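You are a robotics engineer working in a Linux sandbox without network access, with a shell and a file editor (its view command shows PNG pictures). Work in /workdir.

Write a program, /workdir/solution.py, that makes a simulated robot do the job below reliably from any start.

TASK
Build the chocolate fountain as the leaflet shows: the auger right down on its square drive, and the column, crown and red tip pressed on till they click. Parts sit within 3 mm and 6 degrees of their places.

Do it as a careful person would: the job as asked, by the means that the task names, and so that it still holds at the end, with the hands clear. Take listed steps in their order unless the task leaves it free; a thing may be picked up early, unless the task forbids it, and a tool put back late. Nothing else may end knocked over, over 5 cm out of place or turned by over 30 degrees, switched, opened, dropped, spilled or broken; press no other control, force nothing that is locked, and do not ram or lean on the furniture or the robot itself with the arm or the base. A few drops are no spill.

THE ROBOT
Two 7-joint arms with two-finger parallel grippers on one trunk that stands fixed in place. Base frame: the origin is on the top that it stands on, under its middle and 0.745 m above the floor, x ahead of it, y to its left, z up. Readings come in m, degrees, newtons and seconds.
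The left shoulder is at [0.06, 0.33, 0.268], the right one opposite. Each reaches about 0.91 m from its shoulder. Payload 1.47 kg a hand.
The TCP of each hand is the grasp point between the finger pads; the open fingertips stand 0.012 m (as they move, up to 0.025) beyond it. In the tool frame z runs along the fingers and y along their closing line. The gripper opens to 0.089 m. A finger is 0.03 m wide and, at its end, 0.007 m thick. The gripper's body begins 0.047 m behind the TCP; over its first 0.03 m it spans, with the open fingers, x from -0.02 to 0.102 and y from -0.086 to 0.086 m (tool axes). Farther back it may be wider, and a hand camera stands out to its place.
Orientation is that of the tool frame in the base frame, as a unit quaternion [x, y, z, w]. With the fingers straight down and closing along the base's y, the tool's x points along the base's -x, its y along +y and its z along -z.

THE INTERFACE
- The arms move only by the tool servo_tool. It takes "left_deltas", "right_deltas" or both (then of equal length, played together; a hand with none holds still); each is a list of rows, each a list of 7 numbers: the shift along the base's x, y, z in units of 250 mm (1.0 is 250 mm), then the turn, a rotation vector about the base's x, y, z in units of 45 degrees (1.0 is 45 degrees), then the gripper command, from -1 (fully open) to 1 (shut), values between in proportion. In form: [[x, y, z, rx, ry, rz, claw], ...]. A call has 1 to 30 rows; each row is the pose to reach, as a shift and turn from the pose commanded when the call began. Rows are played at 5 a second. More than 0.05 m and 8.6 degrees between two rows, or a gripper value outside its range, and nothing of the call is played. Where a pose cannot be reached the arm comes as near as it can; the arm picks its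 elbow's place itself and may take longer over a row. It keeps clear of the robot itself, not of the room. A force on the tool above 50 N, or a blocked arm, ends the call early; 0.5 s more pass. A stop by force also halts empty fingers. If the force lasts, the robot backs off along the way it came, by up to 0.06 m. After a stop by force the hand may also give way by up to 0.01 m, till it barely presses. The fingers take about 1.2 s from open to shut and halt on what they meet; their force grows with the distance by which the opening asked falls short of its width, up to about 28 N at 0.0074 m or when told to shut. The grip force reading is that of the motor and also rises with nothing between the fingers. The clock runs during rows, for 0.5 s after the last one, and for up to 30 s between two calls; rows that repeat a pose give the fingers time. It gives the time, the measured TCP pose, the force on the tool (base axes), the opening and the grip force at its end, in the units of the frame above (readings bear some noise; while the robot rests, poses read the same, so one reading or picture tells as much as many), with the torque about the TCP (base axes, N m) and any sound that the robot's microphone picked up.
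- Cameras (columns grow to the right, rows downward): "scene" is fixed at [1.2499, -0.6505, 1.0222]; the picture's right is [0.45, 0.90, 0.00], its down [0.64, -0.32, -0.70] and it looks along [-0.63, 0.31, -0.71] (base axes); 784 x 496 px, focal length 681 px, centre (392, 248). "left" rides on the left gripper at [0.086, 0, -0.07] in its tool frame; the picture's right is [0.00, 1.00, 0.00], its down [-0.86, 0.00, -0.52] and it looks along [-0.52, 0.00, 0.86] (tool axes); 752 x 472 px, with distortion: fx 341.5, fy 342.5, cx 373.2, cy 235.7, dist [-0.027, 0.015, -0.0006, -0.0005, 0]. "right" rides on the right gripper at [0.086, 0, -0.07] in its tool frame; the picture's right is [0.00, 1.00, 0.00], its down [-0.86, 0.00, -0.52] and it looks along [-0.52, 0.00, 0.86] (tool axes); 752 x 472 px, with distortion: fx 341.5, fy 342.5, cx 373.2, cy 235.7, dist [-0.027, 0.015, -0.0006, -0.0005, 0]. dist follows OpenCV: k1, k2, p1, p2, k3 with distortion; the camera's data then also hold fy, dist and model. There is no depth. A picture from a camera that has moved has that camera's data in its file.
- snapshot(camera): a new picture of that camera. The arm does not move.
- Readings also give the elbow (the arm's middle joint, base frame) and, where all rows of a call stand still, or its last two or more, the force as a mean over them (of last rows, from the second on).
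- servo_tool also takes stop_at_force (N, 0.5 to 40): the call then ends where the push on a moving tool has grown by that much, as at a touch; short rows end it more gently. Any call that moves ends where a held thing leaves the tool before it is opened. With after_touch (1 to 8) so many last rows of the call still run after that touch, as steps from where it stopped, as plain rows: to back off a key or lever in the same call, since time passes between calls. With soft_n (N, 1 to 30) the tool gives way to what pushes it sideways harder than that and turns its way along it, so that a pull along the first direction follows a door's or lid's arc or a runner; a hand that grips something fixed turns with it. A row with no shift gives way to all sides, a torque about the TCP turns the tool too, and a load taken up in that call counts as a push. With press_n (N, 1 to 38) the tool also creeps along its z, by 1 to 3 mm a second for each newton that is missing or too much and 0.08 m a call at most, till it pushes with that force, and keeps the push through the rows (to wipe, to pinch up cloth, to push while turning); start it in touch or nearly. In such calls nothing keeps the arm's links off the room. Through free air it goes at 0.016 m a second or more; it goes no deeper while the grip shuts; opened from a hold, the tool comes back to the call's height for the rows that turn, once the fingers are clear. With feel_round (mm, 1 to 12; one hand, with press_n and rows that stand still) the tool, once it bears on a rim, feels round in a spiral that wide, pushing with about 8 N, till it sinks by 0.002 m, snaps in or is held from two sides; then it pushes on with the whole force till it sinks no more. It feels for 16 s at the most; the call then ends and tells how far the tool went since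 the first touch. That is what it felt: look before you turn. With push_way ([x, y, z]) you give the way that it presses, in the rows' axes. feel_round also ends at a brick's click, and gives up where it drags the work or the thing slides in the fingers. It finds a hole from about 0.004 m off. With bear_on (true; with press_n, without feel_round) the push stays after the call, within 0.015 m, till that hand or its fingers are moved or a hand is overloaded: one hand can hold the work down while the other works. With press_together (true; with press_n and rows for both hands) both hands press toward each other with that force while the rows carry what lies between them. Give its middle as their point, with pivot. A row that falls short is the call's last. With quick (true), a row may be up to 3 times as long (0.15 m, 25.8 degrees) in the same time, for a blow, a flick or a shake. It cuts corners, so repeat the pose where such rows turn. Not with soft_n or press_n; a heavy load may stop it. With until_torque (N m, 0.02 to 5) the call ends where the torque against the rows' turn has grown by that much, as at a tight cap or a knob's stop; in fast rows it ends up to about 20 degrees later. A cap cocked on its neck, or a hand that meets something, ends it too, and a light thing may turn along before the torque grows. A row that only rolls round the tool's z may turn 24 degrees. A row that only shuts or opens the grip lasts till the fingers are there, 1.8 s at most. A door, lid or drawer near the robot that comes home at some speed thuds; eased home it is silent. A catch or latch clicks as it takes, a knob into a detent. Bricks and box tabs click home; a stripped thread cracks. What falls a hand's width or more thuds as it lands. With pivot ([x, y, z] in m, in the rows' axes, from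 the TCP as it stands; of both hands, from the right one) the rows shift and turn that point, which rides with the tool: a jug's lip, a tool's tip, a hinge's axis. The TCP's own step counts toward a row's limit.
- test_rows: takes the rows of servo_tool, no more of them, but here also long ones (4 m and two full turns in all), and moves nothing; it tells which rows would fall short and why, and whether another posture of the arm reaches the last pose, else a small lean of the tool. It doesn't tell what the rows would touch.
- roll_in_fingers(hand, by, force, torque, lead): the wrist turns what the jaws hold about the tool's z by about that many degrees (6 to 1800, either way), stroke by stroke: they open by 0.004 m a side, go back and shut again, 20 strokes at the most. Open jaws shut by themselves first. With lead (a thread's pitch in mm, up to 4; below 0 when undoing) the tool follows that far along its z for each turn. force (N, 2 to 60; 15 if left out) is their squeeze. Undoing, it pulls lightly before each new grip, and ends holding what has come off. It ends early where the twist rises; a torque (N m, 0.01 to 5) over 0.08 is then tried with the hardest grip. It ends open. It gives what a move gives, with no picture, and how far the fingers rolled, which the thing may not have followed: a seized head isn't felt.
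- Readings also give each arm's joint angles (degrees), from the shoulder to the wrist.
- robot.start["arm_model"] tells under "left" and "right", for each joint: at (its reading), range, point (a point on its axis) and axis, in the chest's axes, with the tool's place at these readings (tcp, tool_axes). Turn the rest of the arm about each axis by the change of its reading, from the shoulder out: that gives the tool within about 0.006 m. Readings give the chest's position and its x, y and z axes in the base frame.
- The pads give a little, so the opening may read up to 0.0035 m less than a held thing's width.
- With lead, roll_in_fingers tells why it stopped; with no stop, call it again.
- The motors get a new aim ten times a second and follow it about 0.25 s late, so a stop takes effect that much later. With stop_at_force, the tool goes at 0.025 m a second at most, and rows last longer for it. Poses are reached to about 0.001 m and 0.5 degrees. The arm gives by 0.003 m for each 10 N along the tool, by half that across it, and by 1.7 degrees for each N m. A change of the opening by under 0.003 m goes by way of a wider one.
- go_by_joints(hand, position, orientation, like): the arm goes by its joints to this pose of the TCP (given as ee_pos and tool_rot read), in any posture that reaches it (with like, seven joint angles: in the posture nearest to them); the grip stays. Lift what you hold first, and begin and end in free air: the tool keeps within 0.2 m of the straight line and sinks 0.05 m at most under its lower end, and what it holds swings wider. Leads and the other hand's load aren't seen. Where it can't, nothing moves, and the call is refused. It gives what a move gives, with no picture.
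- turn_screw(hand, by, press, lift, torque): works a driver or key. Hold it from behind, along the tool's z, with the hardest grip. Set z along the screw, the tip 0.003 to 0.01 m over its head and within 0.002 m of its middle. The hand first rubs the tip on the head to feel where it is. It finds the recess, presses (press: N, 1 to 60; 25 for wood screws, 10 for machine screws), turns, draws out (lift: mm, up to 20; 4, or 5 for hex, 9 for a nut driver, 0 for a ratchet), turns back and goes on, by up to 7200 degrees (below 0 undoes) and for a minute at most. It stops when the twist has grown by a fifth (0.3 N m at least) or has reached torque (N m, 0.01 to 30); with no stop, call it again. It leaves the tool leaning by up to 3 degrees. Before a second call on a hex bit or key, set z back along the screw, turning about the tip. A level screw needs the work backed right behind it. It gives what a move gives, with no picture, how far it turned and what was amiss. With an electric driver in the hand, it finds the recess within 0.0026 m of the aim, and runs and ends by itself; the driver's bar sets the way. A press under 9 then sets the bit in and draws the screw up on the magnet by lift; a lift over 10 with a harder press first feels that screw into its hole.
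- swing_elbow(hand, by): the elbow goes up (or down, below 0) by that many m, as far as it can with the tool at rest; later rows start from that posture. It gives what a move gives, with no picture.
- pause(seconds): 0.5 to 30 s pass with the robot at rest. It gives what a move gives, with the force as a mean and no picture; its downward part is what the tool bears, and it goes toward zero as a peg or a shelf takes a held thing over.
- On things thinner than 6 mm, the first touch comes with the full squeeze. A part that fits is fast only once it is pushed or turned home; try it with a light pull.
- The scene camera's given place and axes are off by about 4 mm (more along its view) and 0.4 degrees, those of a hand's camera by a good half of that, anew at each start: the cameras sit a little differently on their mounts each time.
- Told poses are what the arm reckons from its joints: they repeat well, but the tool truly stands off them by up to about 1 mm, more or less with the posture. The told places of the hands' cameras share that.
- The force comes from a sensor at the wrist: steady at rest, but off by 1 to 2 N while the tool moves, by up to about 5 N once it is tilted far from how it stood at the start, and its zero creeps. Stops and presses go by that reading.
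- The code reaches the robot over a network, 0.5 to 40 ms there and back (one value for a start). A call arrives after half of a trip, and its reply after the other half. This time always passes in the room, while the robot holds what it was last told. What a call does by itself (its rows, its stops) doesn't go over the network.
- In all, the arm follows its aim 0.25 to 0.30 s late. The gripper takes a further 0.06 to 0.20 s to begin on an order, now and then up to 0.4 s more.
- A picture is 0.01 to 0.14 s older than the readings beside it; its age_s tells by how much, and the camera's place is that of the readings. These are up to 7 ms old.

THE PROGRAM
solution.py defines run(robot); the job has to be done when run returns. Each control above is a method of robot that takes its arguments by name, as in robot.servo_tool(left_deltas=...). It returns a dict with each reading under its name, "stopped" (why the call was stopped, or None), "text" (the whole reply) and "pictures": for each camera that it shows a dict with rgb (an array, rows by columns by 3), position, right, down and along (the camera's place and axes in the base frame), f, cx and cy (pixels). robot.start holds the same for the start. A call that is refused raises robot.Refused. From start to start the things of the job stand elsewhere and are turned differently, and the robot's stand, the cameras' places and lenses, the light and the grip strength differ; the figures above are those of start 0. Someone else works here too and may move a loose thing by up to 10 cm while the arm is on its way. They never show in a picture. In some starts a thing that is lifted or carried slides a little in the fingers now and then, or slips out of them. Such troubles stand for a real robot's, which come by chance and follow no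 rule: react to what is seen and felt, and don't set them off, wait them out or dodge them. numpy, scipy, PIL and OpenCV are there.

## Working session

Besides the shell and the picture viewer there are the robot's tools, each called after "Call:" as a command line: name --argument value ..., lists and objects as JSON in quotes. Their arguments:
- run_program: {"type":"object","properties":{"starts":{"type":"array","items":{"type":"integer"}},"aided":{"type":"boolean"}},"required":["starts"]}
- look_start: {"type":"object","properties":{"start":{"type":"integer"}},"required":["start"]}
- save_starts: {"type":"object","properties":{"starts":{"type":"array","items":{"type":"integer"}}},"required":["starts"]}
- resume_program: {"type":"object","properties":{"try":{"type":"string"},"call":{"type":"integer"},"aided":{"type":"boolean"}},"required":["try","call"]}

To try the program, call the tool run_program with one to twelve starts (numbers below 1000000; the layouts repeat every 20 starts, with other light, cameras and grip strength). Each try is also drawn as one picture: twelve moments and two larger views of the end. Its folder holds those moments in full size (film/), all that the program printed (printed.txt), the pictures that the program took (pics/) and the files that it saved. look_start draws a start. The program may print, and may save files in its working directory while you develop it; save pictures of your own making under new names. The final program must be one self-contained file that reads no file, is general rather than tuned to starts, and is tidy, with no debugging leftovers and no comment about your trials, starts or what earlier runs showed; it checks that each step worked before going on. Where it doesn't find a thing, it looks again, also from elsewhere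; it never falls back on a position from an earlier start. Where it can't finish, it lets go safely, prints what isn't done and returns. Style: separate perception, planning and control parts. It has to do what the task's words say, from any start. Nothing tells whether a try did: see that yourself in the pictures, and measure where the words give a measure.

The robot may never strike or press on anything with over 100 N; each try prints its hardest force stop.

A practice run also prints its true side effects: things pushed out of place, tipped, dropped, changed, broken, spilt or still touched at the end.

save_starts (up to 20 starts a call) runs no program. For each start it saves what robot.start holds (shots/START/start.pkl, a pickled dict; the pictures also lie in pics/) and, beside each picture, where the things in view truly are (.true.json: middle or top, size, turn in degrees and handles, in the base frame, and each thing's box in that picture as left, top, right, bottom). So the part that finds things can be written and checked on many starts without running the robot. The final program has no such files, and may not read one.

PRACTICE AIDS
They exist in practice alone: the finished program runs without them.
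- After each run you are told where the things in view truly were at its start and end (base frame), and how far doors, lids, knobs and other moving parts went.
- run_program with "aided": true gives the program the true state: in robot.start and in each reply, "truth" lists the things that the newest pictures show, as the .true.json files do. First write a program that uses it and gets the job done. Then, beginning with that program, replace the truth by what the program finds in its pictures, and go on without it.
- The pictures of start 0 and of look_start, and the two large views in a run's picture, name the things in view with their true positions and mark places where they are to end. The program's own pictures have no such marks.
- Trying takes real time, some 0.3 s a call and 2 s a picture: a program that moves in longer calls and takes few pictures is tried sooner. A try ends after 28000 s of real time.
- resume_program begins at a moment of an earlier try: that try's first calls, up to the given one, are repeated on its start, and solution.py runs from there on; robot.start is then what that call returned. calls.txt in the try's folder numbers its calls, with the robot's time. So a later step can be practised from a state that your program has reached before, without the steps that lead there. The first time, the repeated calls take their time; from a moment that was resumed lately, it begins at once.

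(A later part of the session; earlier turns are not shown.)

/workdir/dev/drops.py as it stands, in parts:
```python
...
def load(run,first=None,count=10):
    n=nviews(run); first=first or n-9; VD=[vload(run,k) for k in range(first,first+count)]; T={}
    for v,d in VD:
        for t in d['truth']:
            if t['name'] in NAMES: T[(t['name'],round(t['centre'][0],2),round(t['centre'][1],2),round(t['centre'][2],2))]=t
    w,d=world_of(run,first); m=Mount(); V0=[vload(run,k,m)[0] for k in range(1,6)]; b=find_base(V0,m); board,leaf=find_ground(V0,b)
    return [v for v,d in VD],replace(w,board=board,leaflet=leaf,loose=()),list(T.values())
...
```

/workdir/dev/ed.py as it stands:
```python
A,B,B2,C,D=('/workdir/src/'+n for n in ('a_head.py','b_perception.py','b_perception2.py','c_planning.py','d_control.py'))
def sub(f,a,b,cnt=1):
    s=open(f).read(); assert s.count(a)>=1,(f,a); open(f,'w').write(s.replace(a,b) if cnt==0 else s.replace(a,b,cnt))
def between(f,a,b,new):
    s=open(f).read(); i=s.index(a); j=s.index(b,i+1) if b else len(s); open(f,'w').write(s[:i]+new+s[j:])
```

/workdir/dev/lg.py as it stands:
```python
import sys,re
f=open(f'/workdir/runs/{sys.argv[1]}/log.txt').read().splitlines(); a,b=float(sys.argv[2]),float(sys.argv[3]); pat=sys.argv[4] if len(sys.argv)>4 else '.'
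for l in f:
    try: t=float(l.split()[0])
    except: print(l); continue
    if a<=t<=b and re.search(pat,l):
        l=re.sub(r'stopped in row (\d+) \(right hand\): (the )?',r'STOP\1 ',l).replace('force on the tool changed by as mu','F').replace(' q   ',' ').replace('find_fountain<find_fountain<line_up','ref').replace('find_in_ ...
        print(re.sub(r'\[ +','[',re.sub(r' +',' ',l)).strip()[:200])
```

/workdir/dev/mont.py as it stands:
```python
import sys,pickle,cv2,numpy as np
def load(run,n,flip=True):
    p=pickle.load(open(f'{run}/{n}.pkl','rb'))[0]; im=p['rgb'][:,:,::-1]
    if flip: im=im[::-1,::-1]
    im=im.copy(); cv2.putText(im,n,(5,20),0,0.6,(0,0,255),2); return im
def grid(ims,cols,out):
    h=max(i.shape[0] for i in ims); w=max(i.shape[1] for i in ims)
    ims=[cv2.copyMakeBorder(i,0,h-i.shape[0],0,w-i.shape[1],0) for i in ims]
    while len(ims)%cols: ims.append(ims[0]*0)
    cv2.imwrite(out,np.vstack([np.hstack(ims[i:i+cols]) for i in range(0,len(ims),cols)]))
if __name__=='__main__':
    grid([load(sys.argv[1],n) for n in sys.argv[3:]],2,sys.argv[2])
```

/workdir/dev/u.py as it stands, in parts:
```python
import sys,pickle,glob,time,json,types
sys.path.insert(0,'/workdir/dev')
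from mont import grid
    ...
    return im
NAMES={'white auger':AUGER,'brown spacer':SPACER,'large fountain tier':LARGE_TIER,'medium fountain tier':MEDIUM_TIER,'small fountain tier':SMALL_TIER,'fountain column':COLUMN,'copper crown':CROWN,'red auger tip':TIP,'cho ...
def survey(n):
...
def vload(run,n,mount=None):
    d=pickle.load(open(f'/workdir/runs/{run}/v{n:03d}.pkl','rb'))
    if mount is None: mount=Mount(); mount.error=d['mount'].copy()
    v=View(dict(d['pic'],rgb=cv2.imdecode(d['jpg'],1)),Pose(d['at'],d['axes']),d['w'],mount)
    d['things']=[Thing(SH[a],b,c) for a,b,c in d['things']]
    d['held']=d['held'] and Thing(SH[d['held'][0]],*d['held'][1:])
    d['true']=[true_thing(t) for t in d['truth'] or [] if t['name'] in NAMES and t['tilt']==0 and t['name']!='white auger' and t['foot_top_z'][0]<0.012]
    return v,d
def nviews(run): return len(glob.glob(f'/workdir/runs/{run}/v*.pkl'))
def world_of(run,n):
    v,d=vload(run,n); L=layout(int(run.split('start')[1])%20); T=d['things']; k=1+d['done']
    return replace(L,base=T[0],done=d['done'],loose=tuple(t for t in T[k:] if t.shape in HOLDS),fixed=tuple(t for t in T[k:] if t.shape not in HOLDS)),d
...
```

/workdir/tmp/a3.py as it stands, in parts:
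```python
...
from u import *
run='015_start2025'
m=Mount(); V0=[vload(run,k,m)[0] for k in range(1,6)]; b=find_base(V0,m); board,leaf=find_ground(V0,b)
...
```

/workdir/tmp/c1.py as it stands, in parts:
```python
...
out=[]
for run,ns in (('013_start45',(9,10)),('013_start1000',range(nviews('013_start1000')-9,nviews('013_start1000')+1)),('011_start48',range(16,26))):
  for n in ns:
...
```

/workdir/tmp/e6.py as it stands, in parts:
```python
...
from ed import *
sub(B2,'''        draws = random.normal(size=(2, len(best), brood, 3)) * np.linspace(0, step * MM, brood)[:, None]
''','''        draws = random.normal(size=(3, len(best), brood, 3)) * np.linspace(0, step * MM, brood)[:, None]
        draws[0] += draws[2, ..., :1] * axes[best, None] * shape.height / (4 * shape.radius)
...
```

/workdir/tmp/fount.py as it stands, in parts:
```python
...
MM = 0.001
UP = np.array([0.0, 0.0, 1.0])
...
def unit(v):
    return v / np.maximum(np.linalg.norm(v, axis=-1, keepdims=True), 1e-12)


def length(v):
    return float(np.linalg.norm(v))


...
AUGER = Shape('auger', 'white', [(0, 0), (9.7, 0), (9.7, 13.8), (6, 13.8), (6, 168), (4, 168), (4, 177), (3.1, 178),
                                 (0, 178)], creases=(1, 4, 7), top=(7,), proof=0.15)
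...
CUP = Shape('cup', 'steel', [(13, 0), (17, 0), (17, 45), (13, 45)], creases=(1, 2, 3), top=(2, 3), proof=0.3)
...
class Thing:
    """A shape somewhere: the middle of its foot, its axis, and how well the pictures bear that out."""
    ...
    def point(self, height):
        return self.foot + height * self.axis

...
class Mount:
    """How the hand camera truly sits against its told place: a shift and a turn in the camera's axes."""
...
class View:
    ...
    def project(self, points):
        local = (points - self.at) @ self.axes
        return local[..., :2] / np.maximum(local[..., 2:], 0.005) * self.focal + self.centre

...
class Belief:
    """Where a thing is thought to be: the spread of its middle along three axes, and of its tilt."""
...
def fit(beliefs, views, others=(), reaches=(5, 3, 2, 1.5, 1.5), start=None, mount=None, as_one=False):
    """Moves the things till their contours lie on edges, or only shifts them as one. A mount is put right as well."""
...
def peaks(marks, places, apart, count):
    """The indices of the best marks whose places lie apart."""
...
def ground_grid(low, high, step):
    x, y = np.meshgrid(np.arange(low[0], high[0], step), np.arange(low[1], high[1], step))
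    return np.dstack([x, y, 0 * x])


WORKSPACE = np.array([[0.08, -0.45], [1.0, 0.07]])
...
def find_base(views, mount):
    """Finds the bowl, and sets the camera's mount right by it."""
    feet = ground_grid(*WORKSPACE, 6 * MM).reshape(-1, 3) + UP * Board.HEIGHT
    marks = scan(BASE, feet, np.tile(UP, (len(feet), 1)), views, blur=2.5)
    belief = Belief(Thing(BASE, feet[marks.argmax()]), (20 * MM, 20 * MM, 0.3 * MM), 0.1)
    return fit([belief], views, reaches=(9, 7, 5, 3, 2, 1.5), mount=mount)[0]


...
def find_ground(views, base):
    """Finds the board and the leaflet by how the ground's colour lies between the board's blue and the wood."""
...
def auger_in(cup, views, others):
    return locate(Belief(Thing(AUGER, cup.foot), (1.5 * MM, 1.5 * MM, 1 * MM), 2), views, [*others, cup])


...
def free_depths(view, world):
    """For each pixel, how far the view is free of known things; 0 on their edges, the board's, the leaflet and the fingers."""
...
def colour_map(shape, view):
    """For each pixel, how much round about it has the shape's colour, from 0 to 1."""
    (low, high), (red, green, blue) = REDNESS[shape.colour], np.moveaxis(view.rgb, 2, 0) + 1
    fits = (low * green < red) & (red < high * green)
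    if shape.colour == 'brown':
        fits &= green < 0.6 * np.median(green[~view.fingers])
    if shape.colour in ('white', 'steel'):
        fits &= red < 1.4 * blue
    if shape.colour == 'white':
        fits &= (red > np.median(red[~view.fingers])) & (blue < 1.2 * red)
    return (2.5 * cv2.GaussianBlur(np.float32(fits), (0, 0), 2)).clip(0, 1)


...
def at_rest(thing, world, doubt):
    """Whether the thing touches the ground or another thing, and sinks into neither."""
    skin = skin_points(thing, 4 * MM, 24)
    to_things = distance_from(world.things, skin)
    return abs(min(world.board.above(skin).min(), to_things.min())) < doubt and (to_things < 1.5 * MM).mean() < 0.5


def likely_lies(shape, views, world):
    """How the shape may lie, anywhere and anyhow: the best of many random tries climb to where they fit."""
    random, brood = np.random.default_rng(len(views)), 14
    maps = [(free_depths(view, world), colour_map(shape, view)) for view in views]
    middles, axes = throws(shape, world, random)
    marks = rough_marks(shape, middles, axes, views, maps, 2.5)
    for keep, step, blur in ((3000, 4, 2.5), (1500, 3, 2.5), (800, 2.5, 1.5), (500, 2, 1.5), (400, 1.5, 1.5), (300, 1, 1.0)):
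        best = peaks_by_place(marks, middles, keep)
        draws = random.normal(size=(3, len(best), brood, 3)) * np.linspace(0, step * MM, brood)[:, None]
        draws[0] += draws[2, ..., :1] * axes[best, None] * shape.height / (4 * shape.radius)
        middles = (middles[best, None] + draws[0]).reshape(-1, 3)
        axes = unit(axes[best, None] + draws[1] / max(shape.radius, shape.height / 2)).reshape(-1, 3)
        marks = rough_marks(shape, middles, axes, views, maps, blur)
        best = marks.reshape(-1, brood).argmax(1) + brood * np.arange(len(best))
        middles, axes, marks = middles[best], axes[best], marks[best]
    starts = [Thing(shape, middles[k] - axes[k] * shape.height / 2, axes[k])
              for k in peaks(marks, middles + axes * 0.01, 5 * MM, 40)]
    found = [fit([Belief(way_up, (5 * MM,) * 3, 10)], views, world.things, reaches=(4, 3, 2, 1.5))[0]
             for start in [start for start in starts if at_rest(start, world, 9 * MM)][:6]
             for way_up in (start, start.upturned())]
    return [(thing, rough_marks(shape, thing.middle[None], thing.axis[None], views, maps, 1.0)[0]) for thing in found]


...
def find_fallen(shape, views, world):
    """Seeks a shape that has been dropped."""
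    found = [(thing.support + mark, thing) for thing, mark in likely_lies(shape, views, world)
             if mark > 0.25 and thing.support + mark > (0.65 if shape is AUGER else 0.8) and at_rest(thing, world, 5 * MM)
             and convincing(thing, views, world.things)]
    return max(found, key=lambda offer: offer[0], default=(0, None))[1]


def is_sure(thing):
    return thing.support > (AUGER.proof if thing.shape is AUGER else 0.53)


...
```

```bash
cd /workdir; for r in 2002 2005 2008 2013 2016; do grep -h "fallen column\|  column@" runs/016_start$r/log.txt | tail -1 | cut -c1-130; done; for r in 117 2025 2023 2036; do echo == $r; python dev/lg.py 016_start$r 0 999 'fallen|FORCED|SETBACK|HOVER take.*merit (-|0)|sight<take auger|left the|thud|^[ 0-9.#]*auger@|set_opening<take.*w(1[0-9]|[0-9])\.' | cut -c1-190 | head -40; done
```

```text
141.5 #74     column@[ 461.7 -372.5    0. ] t0.0 s0.71 err[-1.3  0.5  0. ] tt0
122.7 #63     column@[ 413.  -302.2   33.1] t99.4 s0.70 err[ 0.4  1.2 -0.1] tt100
 83.4 #46     column@[ 404.2 -123.9   35.9] t94.2 s0.67 err[-1.6  0.3 -1. ] tt86
119.0 #65     column@[ 449.7 -287.5   15.4] t26.1 s0.68 err[-0.3  1.5 -0.9] tt26
 83.4 #46     column@[ 337.1 -295.3   10. ] t0.0 s0.68 err[ 1.1 -0.3  0. ] tt0
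== 117
22.4 #15 auger@[822.8 -84.8 10.9] t0.8 s0.34 err[2.1 -0.8 0.9] tt0
90.7 #45 locate sight<take auger@[822.2 -93.3 11.1] t2.2 s0.34 err[2. -4.8 1. ] tt0 moved [-0.1 -4.1 0.1] 2.8deg
95.0 #48 locate sight<take auger@[819.1 -94.1 11.4] t2.8 s0.30 err[1.3 -5.5 1.3] tt0 moved [-0.7 -0.6 0.3] 1.5deg
97.9 #50 set_opening<take [818.1 -86.1 189.8] [1.2 28.5 -2.4] F [1.1 1.5 0.5] w12.3
113.6 #55 follow<travel<hover [479.8 -208.4 418.9] [91.5 30.1 0.2] F [-0.9 1. 0.2] w0.0 q [-95, -39, 60, 96, 62, 117, 65] foot[479.1 -202.5 240.4] STOP21 held thing left the tool; the comm H
116.5 #57 SETBACK the auger is not in the fingers
140.7 #76 fallen auger auger@[326.5 -153.8 19.1] t89.6 s0.56 err[0.6 -0.5 -1.2] tt90
140.7 #76 auger@[326.7 -153.5 20.4] t89.8 s0.57 err[1. -0.2 -0.4] tt90
167.3 #77 HOVER take k 0 merit 0.37 slack 7.0
167.3 #78 locate sight<take auger@[327.4 -154.3 20.1] t89.9 s0.46 err[1.7 -1. -0.7] tt90 moved [0.7 -0.8 -0.4] 0.1deg
171.7 #81 locate sight<take auger@[327.7 -153.9 20. ] t89.8 s0.63 err[1.9 -0.6 -0.6] tt90 moved [0.1 0.4 0.1] 0.2deg
174.4 #83 set_opening<take [341.1 -323.1 42.1] [94. 51.2 0.2] F [-1.3 2.1 0.4] w11.7
364.1 #179 HOVER take k 0 merit -0.75 slack -1.6
431.5 #223 follow<travel<hover [742.9 -274.6 162.9] [75.1 15. -0.3] F [-0.6 0.3 -0.2] w44.9 q [16, 47, -27, 64, 36, 71, 90] foot[743.4 -273.2 131.7] HEARD thud
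433.1 #224 SETBACK the crown is not in the fingers
504.4 #272 set_opening<take [724.8 -189.1 44.4] [-104.9 15.1 -0.5] F [0.2 -0.8 -0.9] w17.6
== 2025
23.8 #15 auger@[822.9 -85.8 9.3] t0.5 s0.39 err[2.3 -1.2 -0.7] tt0
57.5 #21 HOVER take k 0 merit 0.46 slack 2.0
70.3 #29 follow<travel<hover [857.5 -163.8 294.7] [-140.6 -50.4 0.1] F [0.5 0. 0.3] w0.0 q [25, 49, -34, 58, 71, 47, -65] foot[865.7 -157.1 263.8] STOP3 held thing left the tool; the comma H
73.4 #31 SETBACK the spacer is not in the fingers
94.3 #47 auger@[824.6 -83.8 10.1] t2.5 s0.25 err[1.9 -1.6 0.1] tt0
191.5 #101 locate sight<take auger@[822.9 -85.9 10.2] t0.9 s0.36 err[1.6 -0.9 0.2] tt0 moved [-0.3 0.7 0.1] 2.0deg
195.8 #104 locate sight<take auger@[822.4 -86. 9.9] t0.7 s0.36 err[1.3 -1. -0.1] tt0 moved [-0.3 -0.1 -0.2] 0.2deg
197.5 #105 set_opening<take [814.7 -85.9 188. ] [0. 31. -0.1] F [0.7 -0.1 0. ] w12.1
198.9 #106 FORCED DROP auger near [647.6 -111.2 135.1]
205.3 #110 SETBACK the auger is not in the fingers
228.7 #127 fallen auger None
228.7 #127 fallen medium tier medium tier@[682. -96.3 9.5] t0.2 s0.45 err[1. -1.3 -0.5] tt0
293.8 #158 fallen auger auger@[403.1 189.3 10.2] t93.0 s0.31 err[-252.2 185.4 -35.4] tt98
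293.8 #158 fallen medium tier medium tier@[681.8 -96.4 9.4] t0.3 s0.47 err[0.7 -1.3 -0.6] tt0
293.8 #158 auger@[403. 189. 11.4] t93.4 s0.31 err[-252.2 185.2 -35. ] tt98
293.8 #158 SETBACK no auger is to be seen within reach
339.9 #172 fallen auger None
339.9 #172 fallen medium tier medium tier@[682.1 -96.1 9. ] t0.3 s0.48 err[1. -1.1 -1. ] tt0
407.1 #205 fallen auger auger@[406.1 7.1 6.7] t87.5 s0.31 err[-253.1 181. -30.4] tt98
407.1 #205 fallen medium tier medium tier@[681.8 -96.2 9.1] t0.2 s0.48 err[0.8 -1.2 -0.9] tt0
407.1 #205 auger@[405. 7.3 6.6] t87.3 s0.30 err[-253.7 181.2 -30.2] tt98
407.1 #205 SETBACK no auger is to be seen within reach
453.8 #219 fallen auger None
453.8 #219 fallen medium tier medium tier@[682.1 -96.2 9.2] t0.3 s0.48 err[1. -1.1 -0.8] tt0
516.6 #248 fallen auger auger@[402.8 180.9 13.6] t90.5 s0.35 err[-252.9 176.9 -28.3] tt98
516.6 #248 fallen medium tier medium tier@[681.9 -96.3 9. ] t0.4 s0.47 err[0.8 -1.2 -1. ] tt0
516.6 #248 auger@[402.7 180.8 14.3] t90.8 s0.36 err[-253. 176.8 -27.9] tt98
516.6 #248 SETBACK no auger is to be seen within reach
562.3 #262 fallen auger None
562.3 #262 fallen medium tier medium tier@[681.7 -96.5 9.7] t0.2 s0.47 err[0.7 -1.5 -0.3] tt0
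623.9 #294 fallen auger auger@[402.5 174.6 12.2] t88.9 s0.34 err[-253. 170.6 -27. ] tt98
623.9 #294 fallen medium tier medium tier@[681.7 -96.2 9.4] t0.2 s0.47 err[0.6 -1.2 -0.6] tt0
623.9 #294 auger@[402.5 175. 13.8] t89.6 s0.34 err[-253. 171. -26.6] tt98
658.3 #295 HOVER take k 0 merit -1.52 slack -0.8
658.3 #296 locate sight<take auger@[406.8 178.6 13.6] t89.3 s0.57 err[-251.1 174.6 -26.2] tt98 moved [1.9 3.6 0.4] 1.6deg
664.1 #299 set_opening<take [404.1 -9.3 34.9] [86. 22.9 1.1] F [-0.2 -0.2 -0.1] w0.0
665.3 #300 SETBACK the auger is not in the fingers
== 2023
22.8 #15 auger@[770.8 -86. 9.7] t0.3 s0.40 err[0.4 -1.2 -0.3] tt0
75.8 #35 locate sight<take auger@[770.5 -85.9 9.7] t0.0 s0.34 err[0.5 -1. -0.3] tt0 moved [0.1 0.2 0. ] 0.3deg
80.1 #38 locate sight<take auger@[770.1 -86.2 9.5] t0.1 s0.38 err[0.3 -1. -0.5] tt0 moved [-0.2 -0. -0.2] 0.2deg
81.9 #39 set_opening<take [766.6 -89.8 188. ] [45. 29.6 0.3] F [-0.1 0.1 0. ] w11.6
84.6 #41 FORCED DROP auger near [626.2 -191.9 240. ]
87.8 #42 follow<travel<hover [536.4 -259.8 417.9] [44.8 29.8 0.2] F [-0.1 0.5 0.4] w19.6 q [31, -18, -26, 111, 12, 61, 136] foot[540. -255.3 239.5] HEARD thud
92.5 #45 SETBACK the auger is not in the fingers
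113.0 #61 fallen auger auger@[1044.8 -408.3 19.3] t94.3 s0.48 err[306. -229.1 -86.4] tt0
113.0 #61 auger@[1044.8 -408.1 19.8] t94.6 s0.47 err[306.1 -229. -86.4] tt0
143.4 #64 HOVER take k 0 merit -0.57 slack -0.6
143.4 #65 locate sight<take auger@[1041.9 -411. 14. ] t91.3 s0.33 err[302.9 -230.4 -86.9] tt0 moved [-3.2 -1.4 -0.6] 3.5deg
148.6 #68 locate sight<take auger@[1042.4 -411.2 12.4] t90.1 s0.25 err[303.4 -231.5 -86.8] tt0 moved [0.4 -1. 0.2] 1.3deg
151.1 #70 set_opening<take [878.8 -409. 37.7] [-0.8 32.8 1.8] F [-0.4 0.4 0.1] w0.0
152.3 #71 SETBACK the auger is not in the fingers
181.1 #92 fallen auger auger@[1044.1 -408.3 23.9] t95.2 s0.47 err[305.5 -229.8 -83.1] tt0
181.1 #92 auger@[1044.5 -408.2 24.8] t95.7 s0.48 err[306. -229.6 -83.1] tt0
208.8 #95 HOVER take k 0 merit -0.21 slack -2.3
208.8 #96 locate sight<take auger@[1045.4 -409.2 20.4] t92.7 s0.29 err[306.5 -229.8 -82.9] tt0 moved [0.5 -0.2 0.2] 3.1deg
213.9 #99 locate sight<take auger@[1045.5 -407. 23.1] t94.0 s0.21 err[306.7 -231.1 -82. ] tt0 moved [0.2 -1.3 0.8] 2.6deg
216.4 #101 set_opening<take [881.8 -411. 34.8] [2.4 36.5 -0.1] F [-0.5 0.5 0.2] w0.0
217.8 #102 SETBACK the auger is not in the fingers
247.5 #126 fallen auger auger@[650.9 -178.3 9.8] t0.3 s0.42 err[0.6 -0.8 -0.2] tt0
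247.5 #126 auger@[650.8 -178.4 10.1] t0.4 s0.41 err[0.4 -0.8 0.1] tt0
271.9 #129 locate sight<take auger@[650.3 -178.2 10.1] t0.2 s0.44 err[0.2 -0.5 0.1] tt0 moved [-0.2 0.3 0. ] 0.2deg
276.2 #132 locate sight<take auger@[650.3 -178. 9.9] t0.2 s0.42 err[0.3 -0.3 -0.1] tt0 moved [0.1 0.3 -0.2] 0.0deg
277.8 #133 set_opening<take [650.2 -180. 185.9] [90.4 10.1 0.1] F [-0.3 0.5 0.1] w12.0
== 2036
22.5 #16 auger@[724.1 -89.3 10.3] t3.3 s0.27 err[2.2 0.5 0.2] tt0
76.2 #39 locate sight<take auger@[723.9 -88.7 10.2] t2.5 s0.31 err[1.2 -0.9 0.1] tt0 moved [-1. -1.4 -0.1] 1.4deg
80.5 #42 locate sight<take auger@[717.1 -86. 10.2] t1.1 s0.33 err[-1.9 0.5 0.2] tt0 moved [-3.2 1.4 0. ] 2.5deg
82.0 #43 set_opening<take [716.1 -88. 188.1] [61.5 29.6 -2.9] F [-0.6 0.2 -0.7] w12.1
83.6 #44 FORCED DROP auger near [665.5 -131.5 155.5]
89.7 #48 SETBACK the auger is not in the fingers
110.6 #66 auger@[715.1 -84.1 10.6] t3.2 s0.15 err[10. 20.5 -7.5] tt16
127.5 #70 locate sight<take auger@[711.8 -80.3 10.8] t5.2 s0.13 err[9.1 20.2 -7.6] tt16 moved [-0.9 -0.3 -0. ] 3.0deg
127.5 #70 SETBACK the auger is not where it was
151.6 #91 auger@[724.2 -79.3 10.1] t5.0 s0.20 err[11.4 17.5 -8.2] tt16
173.9 #98 locate sight<take auger@[725.2 -80.9 10.2] t4.0 s0.10 err[14.7 16.9 -8. ] tt16 moved [3.4 -0.6 0.2] 1.6deg
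173.9 #98 SETBACK the auger is not where it was
198.0 #118 auger@[720.9 -79.9 9.1] t3.0 s0.18 err[10.4 19.4 -9. ] tt16
214.2 #121 locate sight<take auger@[713.1 -73.7 9.6] t7.2 s0.07 err[5.6 19.3 -9.1] tt16 moved [-4.9 -0.1 -0.1] 4.5deg
214.2 #121 SETBACK the auger is not where it was
239.0 #143 auger@[718.6 -79.6 10. ] t2.1 s0.16 err[11.7 23.3 -8. ] tt16
262.9 #152 locate sight<take auger@[717.5 -76.2 10.1] t3.2 s0.09 err[11.8 25.4 -8. ] tt16 moved [0.2 2.1 0. ] 1.2deg
262.9 #152 SETBACK the auger is not where it was
```

```bash
cd /workdir && cat > tmp/e7.py <<'E'
import sys; sys.path.insert(0,'/workdir/dev')
from ed import *
sub(B2,'''        draws = random.normal(size=(3, len(best), brood, 3)) * np.linspace(0, step * MM, brood)[:, None]
        draws[0] += draws[2, ..., :1] * axes[best, None] * shape.height / (4 * shape.radius)
''','''        draws = random.normal(size=(2, len(best), brood, 3)) * np.linspace(0, step * MM, brood)[:, None]
''')
sub(B2,'''    if shape.colour in ('white', 'steel'):
        fits &= red < 1.4 * blue
    if shape.colour == 'white':
        fits &= (red > np.median(red[~view.fingers])) & (blue < 1.2 * red)
''','''    if shape.colour == 'steel':
        fits &= red < 1.4 * blue
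''')
sub(B2,"(0.65 if shape is AUGER else 0.8)","0.8")
sub(B2,'def is_sure(','''def streak_map(view):
    """For each pixel, how much it looks like a part of something slim and white, from 0 to 1."""
    white = cv2.GaussianBlur(view.rgb.min(2), (0, 0), 1.2) + 10
    around = cv2.morphologyEx(white, cv2.MORPH_OPEN, cv2.getStructuringElement(cv2.MORPH_ELLIPSE, (31, 31)))
    return cv2.GaussianBlur((4 * (0.95 - around / white)).clip(0, 1), (0, 0), 1.5)


def streakiness(points, views, maps):
    """For each row of points: how slim and white they look in the views that show them."""
    marks, weights = 0.0, 1.0
    for view, (free, streaks) in zip(views, maps):
        index = view.index(view.project(points))
        seen = np.abs((points - view.at) @ view.axes[:, 2] - 0.02 - free[index] / 2) < free[index] / 2
        marks, weights = marks + (streaks[index] * seen).mean(-1), weights + seen.mean(-1)
    return marks / weights


def likely_augers(views, world):
    """How the auger may lie or stand: lines through slim white places, of which the best climb to where they fit."""
    random, maps = np.random.default_rng(0), [(free_depths(view, world), streak_map(view)) for view in views]
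    shaft = np.linspace(-0.47, 0.47, 14)[:, None] * AUGER.height

    def judge(middles, axes):
        return streakiness(middles[..., None, :] + shaft * axes[..., None, :], views, maps)

    places = np.float32(ground_grid(*WORKSPACE, 6 * MM).reshape(-1, 1, 3) + np.arange(0.012, 0.32, 0.006)[:, None] * UP)
    places = places.reshape(-1, 3)[np.argsort(-streakiness(places.reshape(-1, 1, 3), views, maps))[:1500]]
    pairs = np.argwhere(np.abs(cdist(places, places) - 0.08) < 0.04)
    first, second = places[pairs[random.integers(len(pairs), size=40000)].T]
    axes = unit(second - first)
    middles = (first + second) / 2 + axes * random.uniform(-0.05, 0.05, (len(axes), 1))
    best = peaks(judge(middles, axes), middles, 0.02, 12)
    middles, axes = middles[best], axes[best]
    for step in (4, 3, 2, 1.5, 1, 1):
        draws = random.normal(size=(3, len(best), 200, 3)) * np.linspace(0, step * MM, 200)[:, None]
        middles = middles[:, None] + draws[0] + 4 * draws[1, ..., :1] * axes[:, None]
        axes = unit(axes[:, None] + draws[2] / 0.06)
        picks = np.arange(len(best)), judge(middles, axes).argmax(1)
        middles, axes = middles[picks], axes[picks]
    found = []
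    for k in peaks(judge(middles, axes), middles, 0.02, 3):
        for axis in (axes[k], -axes[k]):
            starts = [Thing(AUGER, middles[k] + axis * (slide * MM - AUGER.height / 2), axis) for slide in range(-24, 25, 6)]
            fits = [fit([Belief(start, (3 * MM,) * 3, 3)], views, world.things, reaches=(3, 2, 1.5))[0] for start in starts]
            found += [(thing, judge(thing.middle, thing.axis)) for thing in fits]
    return found


def is_sure(''')
E
python tmp/e7.py; cat > tmp/a4.py <<'E'
import sys; sys.path.insert(0,'/workdir/dev')
from u import *
from multiprocessing import Pool
def one(a):
    run,which=a
    m=Mount(); V0=[vload(run,k,m)[0] for k in range(1,6)]; b=find_base(V0,m); board,leaf=find_ground(V0,b)
    W=[vload(run,n)[1]['who'][:6] in('survey','') for n in range(1,nviews(run)+1)]
    S=[i+1 for i in range(len(W)) if W[i] and (i==0 or not W[i-1])]; s=S[which]; e=s
    while e<=len(W) and W[e-1]: e+=1
    w,d=world_of(run,min(e,len(W))); w=replace(w,board=board,leaflet=leaf,loose=tuple(t for t in w.loose if t.shape is not AUGER) if '1000' not in run else ())
    VD=[vload(run,n) for n in range(s,s+5)]; V=[v for v,d in VD]; T=[t for v,d in VD for t in d['truth'] if t['name']=='white auger'][0]
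    t0=time.time(); F=sorted(likely_augers(V,w),key=lambda x:-x[1]-x[0].support); out=['%s %d true %s t%d  %.0fs'%(run,s,T['centre'],T['tilt'],time.time()-t0)]; sh=[]
    for t,mk in F:
        if len(sh)<3 and all(length(t.middle-o.middle)>0.03 or t.axis@o.axis<0.9 for o in sh): sh.append(t); out.append('    e%s t%.0f s%.2f streak %.2f %s'%(np.round((t.middle-T['centre'])*1e3),t.tilt,t.support,mk,at_rest(t,w,5*MM)))
    cup=[t for t in w.fixed if t.shape is CUP][0]; t=auger_in(cup,V,[x for x in w.things if x is not cup]); maps=[(free_depths(v,w),streak_map(v)) for v in V]
    out.append('    in cup s%.2f streak %.2f'%(t.support,streakiness(t.point(np.linspace(0.005,0.173,14)[:,None]),V,maps)))
    return '\n'.join(out)
with Pool(2) as p: print('\n'.join(p.map(one,[('015_start2025',1),('016_start2025',2),('016_start2023',1),('016_start2036',1),('013_start1000',-1),('016_start117',1),('016_start2036',0),('016_start2025',1)],1)))
E
OMP_NUM_THREADS=1 python tmp/a4.py 2>&1 | tail -50; python - <<'E'
import pickle,glob
for r in (2005,2008):
    f=sorted(glob.glob(f'/workdir/runs/016_start{r}/v*.pkl'))[-1]; print([t for t in pickle.load(open(f,'rb'))['truth'] if 'column' in t['name']])
E
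grep -h "snap" runs/016_start2008/log.txt | cut -c1-200
```

```text
015_start2025 15 true [0.334, -0.173, 0.021] t90  3s
    e[ 0. -2. -1.] t90 s0.52 streak 0.78 True
    e[-4. -3. -1.] t90 s0.40 streak 0.79 True
    e[30.  8.  1.] t97 s0.28 streak 0.70 True
    in cup s-0.15 streak 0.27
016_start2025 22 true [0.656, -0.085, 0.041] t98  3s
    e[-0. -0. -5.] t95 s0.39 streak 0.71 True
    e[-4.  0. -4.] t84 s0.33 streak 0.70 True
    e[26. -8.  6.] t77 s0.24 streak 0.64 True
    in cup s-0.19 streak 0.23
016_start2023 12 true [0.65, -0.178, 0.099] t0  3s
    e[ 5. -4. 16.] t173 s0.23 streak 0.68 False
    e[ 5. -5. -2.] t4 s0.21 streak 0.67 True
    e[-542.  164.   51.] t58 s0.19 streak 0.67 False
    in cup s-0.13 streak 0.24
016_start2036 12 true [0.71, -0.104, 0.107] t16  2s
    e[-593.   44.  133.] t106 s0.26 streak 0.64 False
    e[-622.   66.  122.] t105 s0.27 streak 0.62 False
    e[-602.   51.  130.] t74 s0.22 streak 0.65 False
    in cup s0.20 streak 0.41
013_start1000 23 true [0.718, -0.105, 0.106] t16  3s
    e[ -5. -12.   7.] t19 s0.28 streak 0.70 True
    e[  7.  10. -15.] t29 s0.21 streak 0.68 True
    e[ -6. -15.  18.] t161 s0.20 streak 0.68 True
    in cup s0.15 streak 0.32
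016_start117 12 true [0.333, -0.242, 0.021] t90  3s
    e[0. 0. 5.] t91 s0.43 streak 0.79 True
    e[ 1. -5.  5.] t89 s0.35 streak 0.79 True
    e[-2. 25.  5.] t91 s0.26 streak 0.70 False
    in cup s-0.20 streak 0.27
016_start2036 1 true [0.72, -0.085, 0.099] t0  3s
    e[-693.  187.  -31.] t117 s0.14 streak 0.67 False
    e[-646.   53.   66.] t65 s0.12 streak 0.66 False
    e[-664.   78.   53.] t114 s0.11 streak 0.66 False
    in cup s0.27 streak 0.48
016_start2025 8 true [0.82, -0.085, 0.099] t0  3s
    e[-729.   63.  122.] t74 s0.27 streak 0.63 False
    e[-699.   30.  135.] t106 s0.27 streak 0.63 False
    e[-707.   40.  131.] t74 s0.25 streak 0.65 False
    in cup s0.37 streak 0.59
[{'name': 'fountain column', 'centre': [0.59, -0.255, 0.145], 'size': [0.03, 0.03, 0.162], 'yaw': 75.0, 'tilt': 0, 'foot_top_z': [0.064, 0.226]}]
[{'name': 'fountain column', 'centre': [0.49, -0.255, 0.145], 'size': [0.03, 0.03, 0.162], 'yaw': -57.0, 'tilt': 180, 'foot_top_z': [0.064, 0.226]}]
136.3 #60 feel<press<go_home [ 475.3 -239.3  161.2] [135.  -59.8   0.3] F [ 0.1 -0.4 -0.6] w29.6 q   foot[ 488.4 -255.3   62.6] stopped in row 13 (right hand): the force on the tool changed by as mu H
```

```bash
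cd /workdir && ls && wc -l src/*.py && cat build.sh && cat src/a_head.py
```

```text
__pycache__
build.sh
data
dev
pics
runs
shots
solution.py
src
src_v1
src_v2
src_v3
src_v4
start0
tmp
   233 src/a_head.py
   240 src/b_perception.py
   601 src/b_perception2.py
   479 src/c_planning.py
   465 src/d_control.py
  2018 total
#!/bin/bash
cd /workdir; cat src/*.py > solution.py
if [ "$1" != final ]; then cat dev/hooks.py >> solution.py; fi
python3 -m py_compile solution.py && (python3 -m pyflakes solution.py 2>/dev/null | head); wc -l solution.py
"""Builds the chocolate fountain with the right arm and its hand camera.

Every part is a solid of revolution of known section. Perception fits these sections to the edges in the
pictures, planning picks grips and ways that clear everything, and control moves the arm and feels each
part home. Lengths are in metres (sections in mm) and angles in degrees.
"""
from collections import Counter
from contextlib import suppress
from dataclasses import dataclass, field, replace
from functools import cached_property, lru_cache
from typing import NamedTuple

import cv2
import numpy as np
from scipy.ndimage import binary_fill_holes
from scipy.spatial.distance import cdist
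from scipy.spatial.transform import Rotation

MM = 0.001
UP = np.array([0.0, 0.0, 1.0])


# ======================================================================================================
# Geometry and the things of the job
# ======================================================================================================

def unit(v):
    return v / np.maximum(np.linalg.norm(v, axis=-1, keepdims=True), 1e-12)


def length(v):
    return float(np.linalg.norm(v))


def level(heading):
    """The level unit vector with this heading (or with each of many)."""
    return np.stack([np.cos(np.radians(heading)), np.sin(np.radians(heading)), 0.0 * heading], -1)


def heading_of(v):
    return np.degrees(np.arctan2(v[..., 1], v[..., 0]))


def angle_between(a, b):
    return float(np.degrees(np.arccos(np.clip(a @ b, -1, 1))))


def turn(rotation_vector):
    return Rotation.from_rotvec(rotation_vector).as_matrix()


def turn_onto(a, b):
    """The least rotation that takes direction a to direction b."""
    axis = np.cross(a, b)
    if length(axis) < 1e-9:
        axis = across(a)[0]
    return turn(unit(axis) * np.radians(angle_between(a, b)))


def across(axis):
    """Two unit vectors square to the axis (or to each of many axes) and to each other."""
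    other = np.where(np.abs(axis[..., :1]) < 0.8, [1.0, 0.0, 0.0], [0.0, 1.0, 0.0])
    second = unit(np.cross(axis, other))
    return np.cross(second, axis), second


FINGERS_DOWN = np.diag([-1.0, 1.0, -1.0])


def attitude(heading, pitch, roll=0.0):
    """Tool axes: the camera looks along the heading, and the fingers lean that way by the pitch."""
    return Rotation.from_euler('ZYX', [heading, -pitch, roll], degrees=True).as_matrix() @ FINGERS_DOWN


def attitude_angles(axes):
    return Rotation.from_matrix(axes @ FINGERS_DOWN).as_euler('ZYX', degrees=True) * [1, -1, 1]


@dataclass(frozen=True)
class Pose:
    """A place and axes (as columns) of the tool."""
    at: np.ndarray
    axes: np.ndarray

    def shifted(self, by):
        return Pose(self.at + by, self.axes)

    def turned(self, rotation, about):
        return Pose(about + rotation @ (self.at - about), rotation @ self.axes)

    def outward(self, points):
        return self.at + points @ self.axes.T

    def inward(self, points):
        return (points - self.at) @ self.axes


class Shape:
    """A solid of revolution.

    section: (radius, height) corners, up the outside and in over the top.
    creases: the corners that show as edges even within the outline; top: the corners that always show from above.
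    proof: the least support by the pictures at which such a thing is taken to be there.
    """

    def __init__(self, name, colour, section, creases, top, proof=0.4):
        self.name, self.colour, self.proof = name, colour, proof
        self.section = np.array(section, float) * MM
        self.creases = creases
        self.top = self.section[list(top)]
        self.radius, self.height = self.section.max(0)
        self.sides = np.roll(self.section, -1, 0) - self.section
        self.normals = unit(self.sides)[:, ::-1] * [1, -1]
        self.foot_radius = self.section[self.section[:, 1] < 2 * MM, 0].max()
        self.topples_at = np.degrees(np.arctan2(self.foot_radius, self.height / 2))


def tier(name, rim, bend, creases=(2, 4, 5, 6)):
    section = [(15.4, 0), (rim - 1.5, 0), (rim, 0.8), bend, (21, 13.8), (21, 26), (15.4, 26)]
    return Shape(name, 'steel', section, creases, top=(2, 5, 6))


BASE = Shape('base', 'steel', [(0, 0), (72, 0), (72, 50), (91, 80), (91.1, 83), (85.1, 83), (59, 53.7), (0, 53.7)],
             creases=(4, 5, 6), top=(4, 5))
COLUMN = Shape('column', 'steel', [(13.2, 0), (15, 0), (15, 160.3), (13.9, 162), (13.4, 162)], creases=(0, 1, 4), top=(2, 4))
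AUGER = Shape('auger', 'white', [(0, 0), (9.7, 0), (9.7, 13.8), (6, 13.8), (6, 168), (4, 168), (4, 177), (3.1, 178),
                                 (0, 178)], creases=(1, 4, 7), top=(7,), proof=0.15)
SPACER = Shape('spacer', 'brown', [(16.6, 0), (21, 0), (21, 18), (16.3, 18), (15.5, 17), (15.5, 1)],
               creases=(0, 1, 2, 3), top=(2, 3))
LARGE_TIER = tier('large tier', 60, (44, 8.6))
MEDIUM_TIER = tier('medium tier', 48, (38, 9))
SMALL_TIER = tier('small tier', 36, (31, 10), creases=(2, 3, 4, 5, 6))
CROWN = Shape('crown', 'copper', [(15.3, 0), (20, 0), (20, 9), (28, 15.2), (28, 18), (12.6, 10.5), (12.6, 8), (15.3, 8)],
              creases=(1, 3, 4, 5), top=(4, 5))
TIP = Shape('red tip', 'red', [(4.3, 0), (9, 0), (9, 14), (6, 18.8), (0, 20), (0, 10), (4.3, 10)],
            creases=(1, 3), top=(1, 2, 3))
CUP = Shape('cup', 'steel', [(13, 0), (17, 0), (17, 45), (13, 45)], creases=(1, 2, 3), top=(2, 3), proof=0.3)
PEG = Shape('peg', 'steel', [(0, 0), (11.6, 0), (11.6, 22.6), (9.2, 25), (0, 25)], creases=(1, 3), top=(1, 2, 3))


@dataclass(frozen=True, eq=False)
class Thing:
    """A shape somewhere: the middle of its foot, its axis, and how well the pictures bear that out."""
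    shape: Shape
    foot: np.ndarray
    axis: np.ndarray = field(default_factory=UP.copy)
    support: float = 0.0

    def point(self, height):
        return self.foot + height * self.axis

    @property
    def middle(self):
        return self.point(self.shape.height / 2)

    @property
    def tilt(self):
        return angle_between(self.axis, UP)

    def upturned(self):
        return replace(self, foot=self.point(self.shape.height), axis=-self.axis)

    def shifted(self, by):
        return replace(self, foot=self.foot + by)

    def turned(self, rotation, about):
        return replace(self, foot=about + rotation @ (self.foot - about), axis=rotation @ self.axis)

    def inward(self, pose):
        return replace(self, foot=pose.inward(self.foot), axis=self.axis @ pose.axes)

    def outward(self, pose):
        return replace(self, foot=pose.outward(self.foot), axis=pose.axes @ self.axis)


def along_outline(corners, spacing):
    """Points round a closed outline."""
    corners = np.array(corners, float)
    return np.vstack([np.linspace(a, b, int(length(b - a) / spacing) + 1, endpoint=False)
                      for a, b in zip(corners, np.roll(corners, -1, 0))])


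def skin_points(thing, spacing=12 * MM, round_about=16):
    """Points on a thing's outside."""
    angles, (r, z) = np.linspace(0, 2 * np.pi, round_about, endpoint=False), along_outline(thing.shape.section, spacing).T
    local = np.dstack([np.outer(np.cos(angles), r), np.outer(np.sin(angles), r), np.tile(z, (round_about, 1))])
    return thing.foot + local.reshape(-1, 3) @ np.array([*across(thing.axis), thing.axis])


FAR = 0.10


@lru_cache(maxsize=None)
def distance_table(shape):
    """Distances from the shape (below 0 within) by radius and height, in half millimetres. The auger's flight counts."""
    section = np.array([(0, 0), (11.5, 0), (11.5, 147), (6, 147), (6, 178), (0, 178)]) * MM if shape is AUGER \
        else shape.section
    solid = np.zeros(np.int32((section.max(0) + [FAR, 2 * FAR]) * 2000), np.uint8)
    cv2.fillPoly(solid, [np.int32(np.round((section + [0, FAR]) * 2000))[:, ::-1]], 1)
    return (cv2.distanceTransform(1 - solid, cv2.DIST_L2, 5) - cv2.distanceTransform(solid, cv2.DIST_L2, 5)) / 2000


def distance_from(things, points):
    """From each point to the nearest of the things, up to FAR."""
    nearest, box = np.full(points.shape[:-1], FAR), (points.reshape(-1, 3).min(0), points.reshape(-1, 3).max(0))
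    for thing in things:
        if length(thing.middle - thing.middle.clip(*box)) < np.hypot(thing.shape.radius, thing.shape.height / 2) + FAR:
            table, local = distance_table(thing.shape), points - thing.foot
            z = local @ thing.axis
            r = np.sqrt(np.maximum(np.einsum('...i,...i', local, local) - z ** 2, 0))
            nearest = np.minimum(nearest, table[np.minimum(r * 2000 + 0.5, table.shape[0] - 1).astype(int),
                                                np.clip((z + FAR) * 2000 + 0.5, 0, table.shape[1] - 1).astype(int)])
    return nearest


OPEN = 0.0887
CAMERA = np.array([0.086, 0.0, -0.07])


def fingertip(opening):
    """How far the fingertips stand beyond the TCP at this opening."""
    return np.sqrt(0.055 ** 2 - (opening / 2 - 0.0089) ** 2) - 0.030


def finger_links(opening):
    """Each finger's pad and linkage, as the corners of convex bodies in the tool's frame."""
    inner, end = opening / 2, fingertip(opening)
    pad = [(inner, end), (inner + 0.007, end), (inner + 0.016, end - 0.045), (inner, end - 0.045)]
    linkage = [(inner + 0.004, end - 0.035), (inner + 0.019, end - 0.040), (inner + 0.034, end - 0.064),
               (0.055, -0.085), (0.005, -0.085), (0.005, -0.062)]
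    return [np.array([(x, side * y, z) for y, z in outline for x in (-half, half)])
            for outline, half in ((pad, 0.015), (linkage, 0.018)) for side in (-1, 1)]
```

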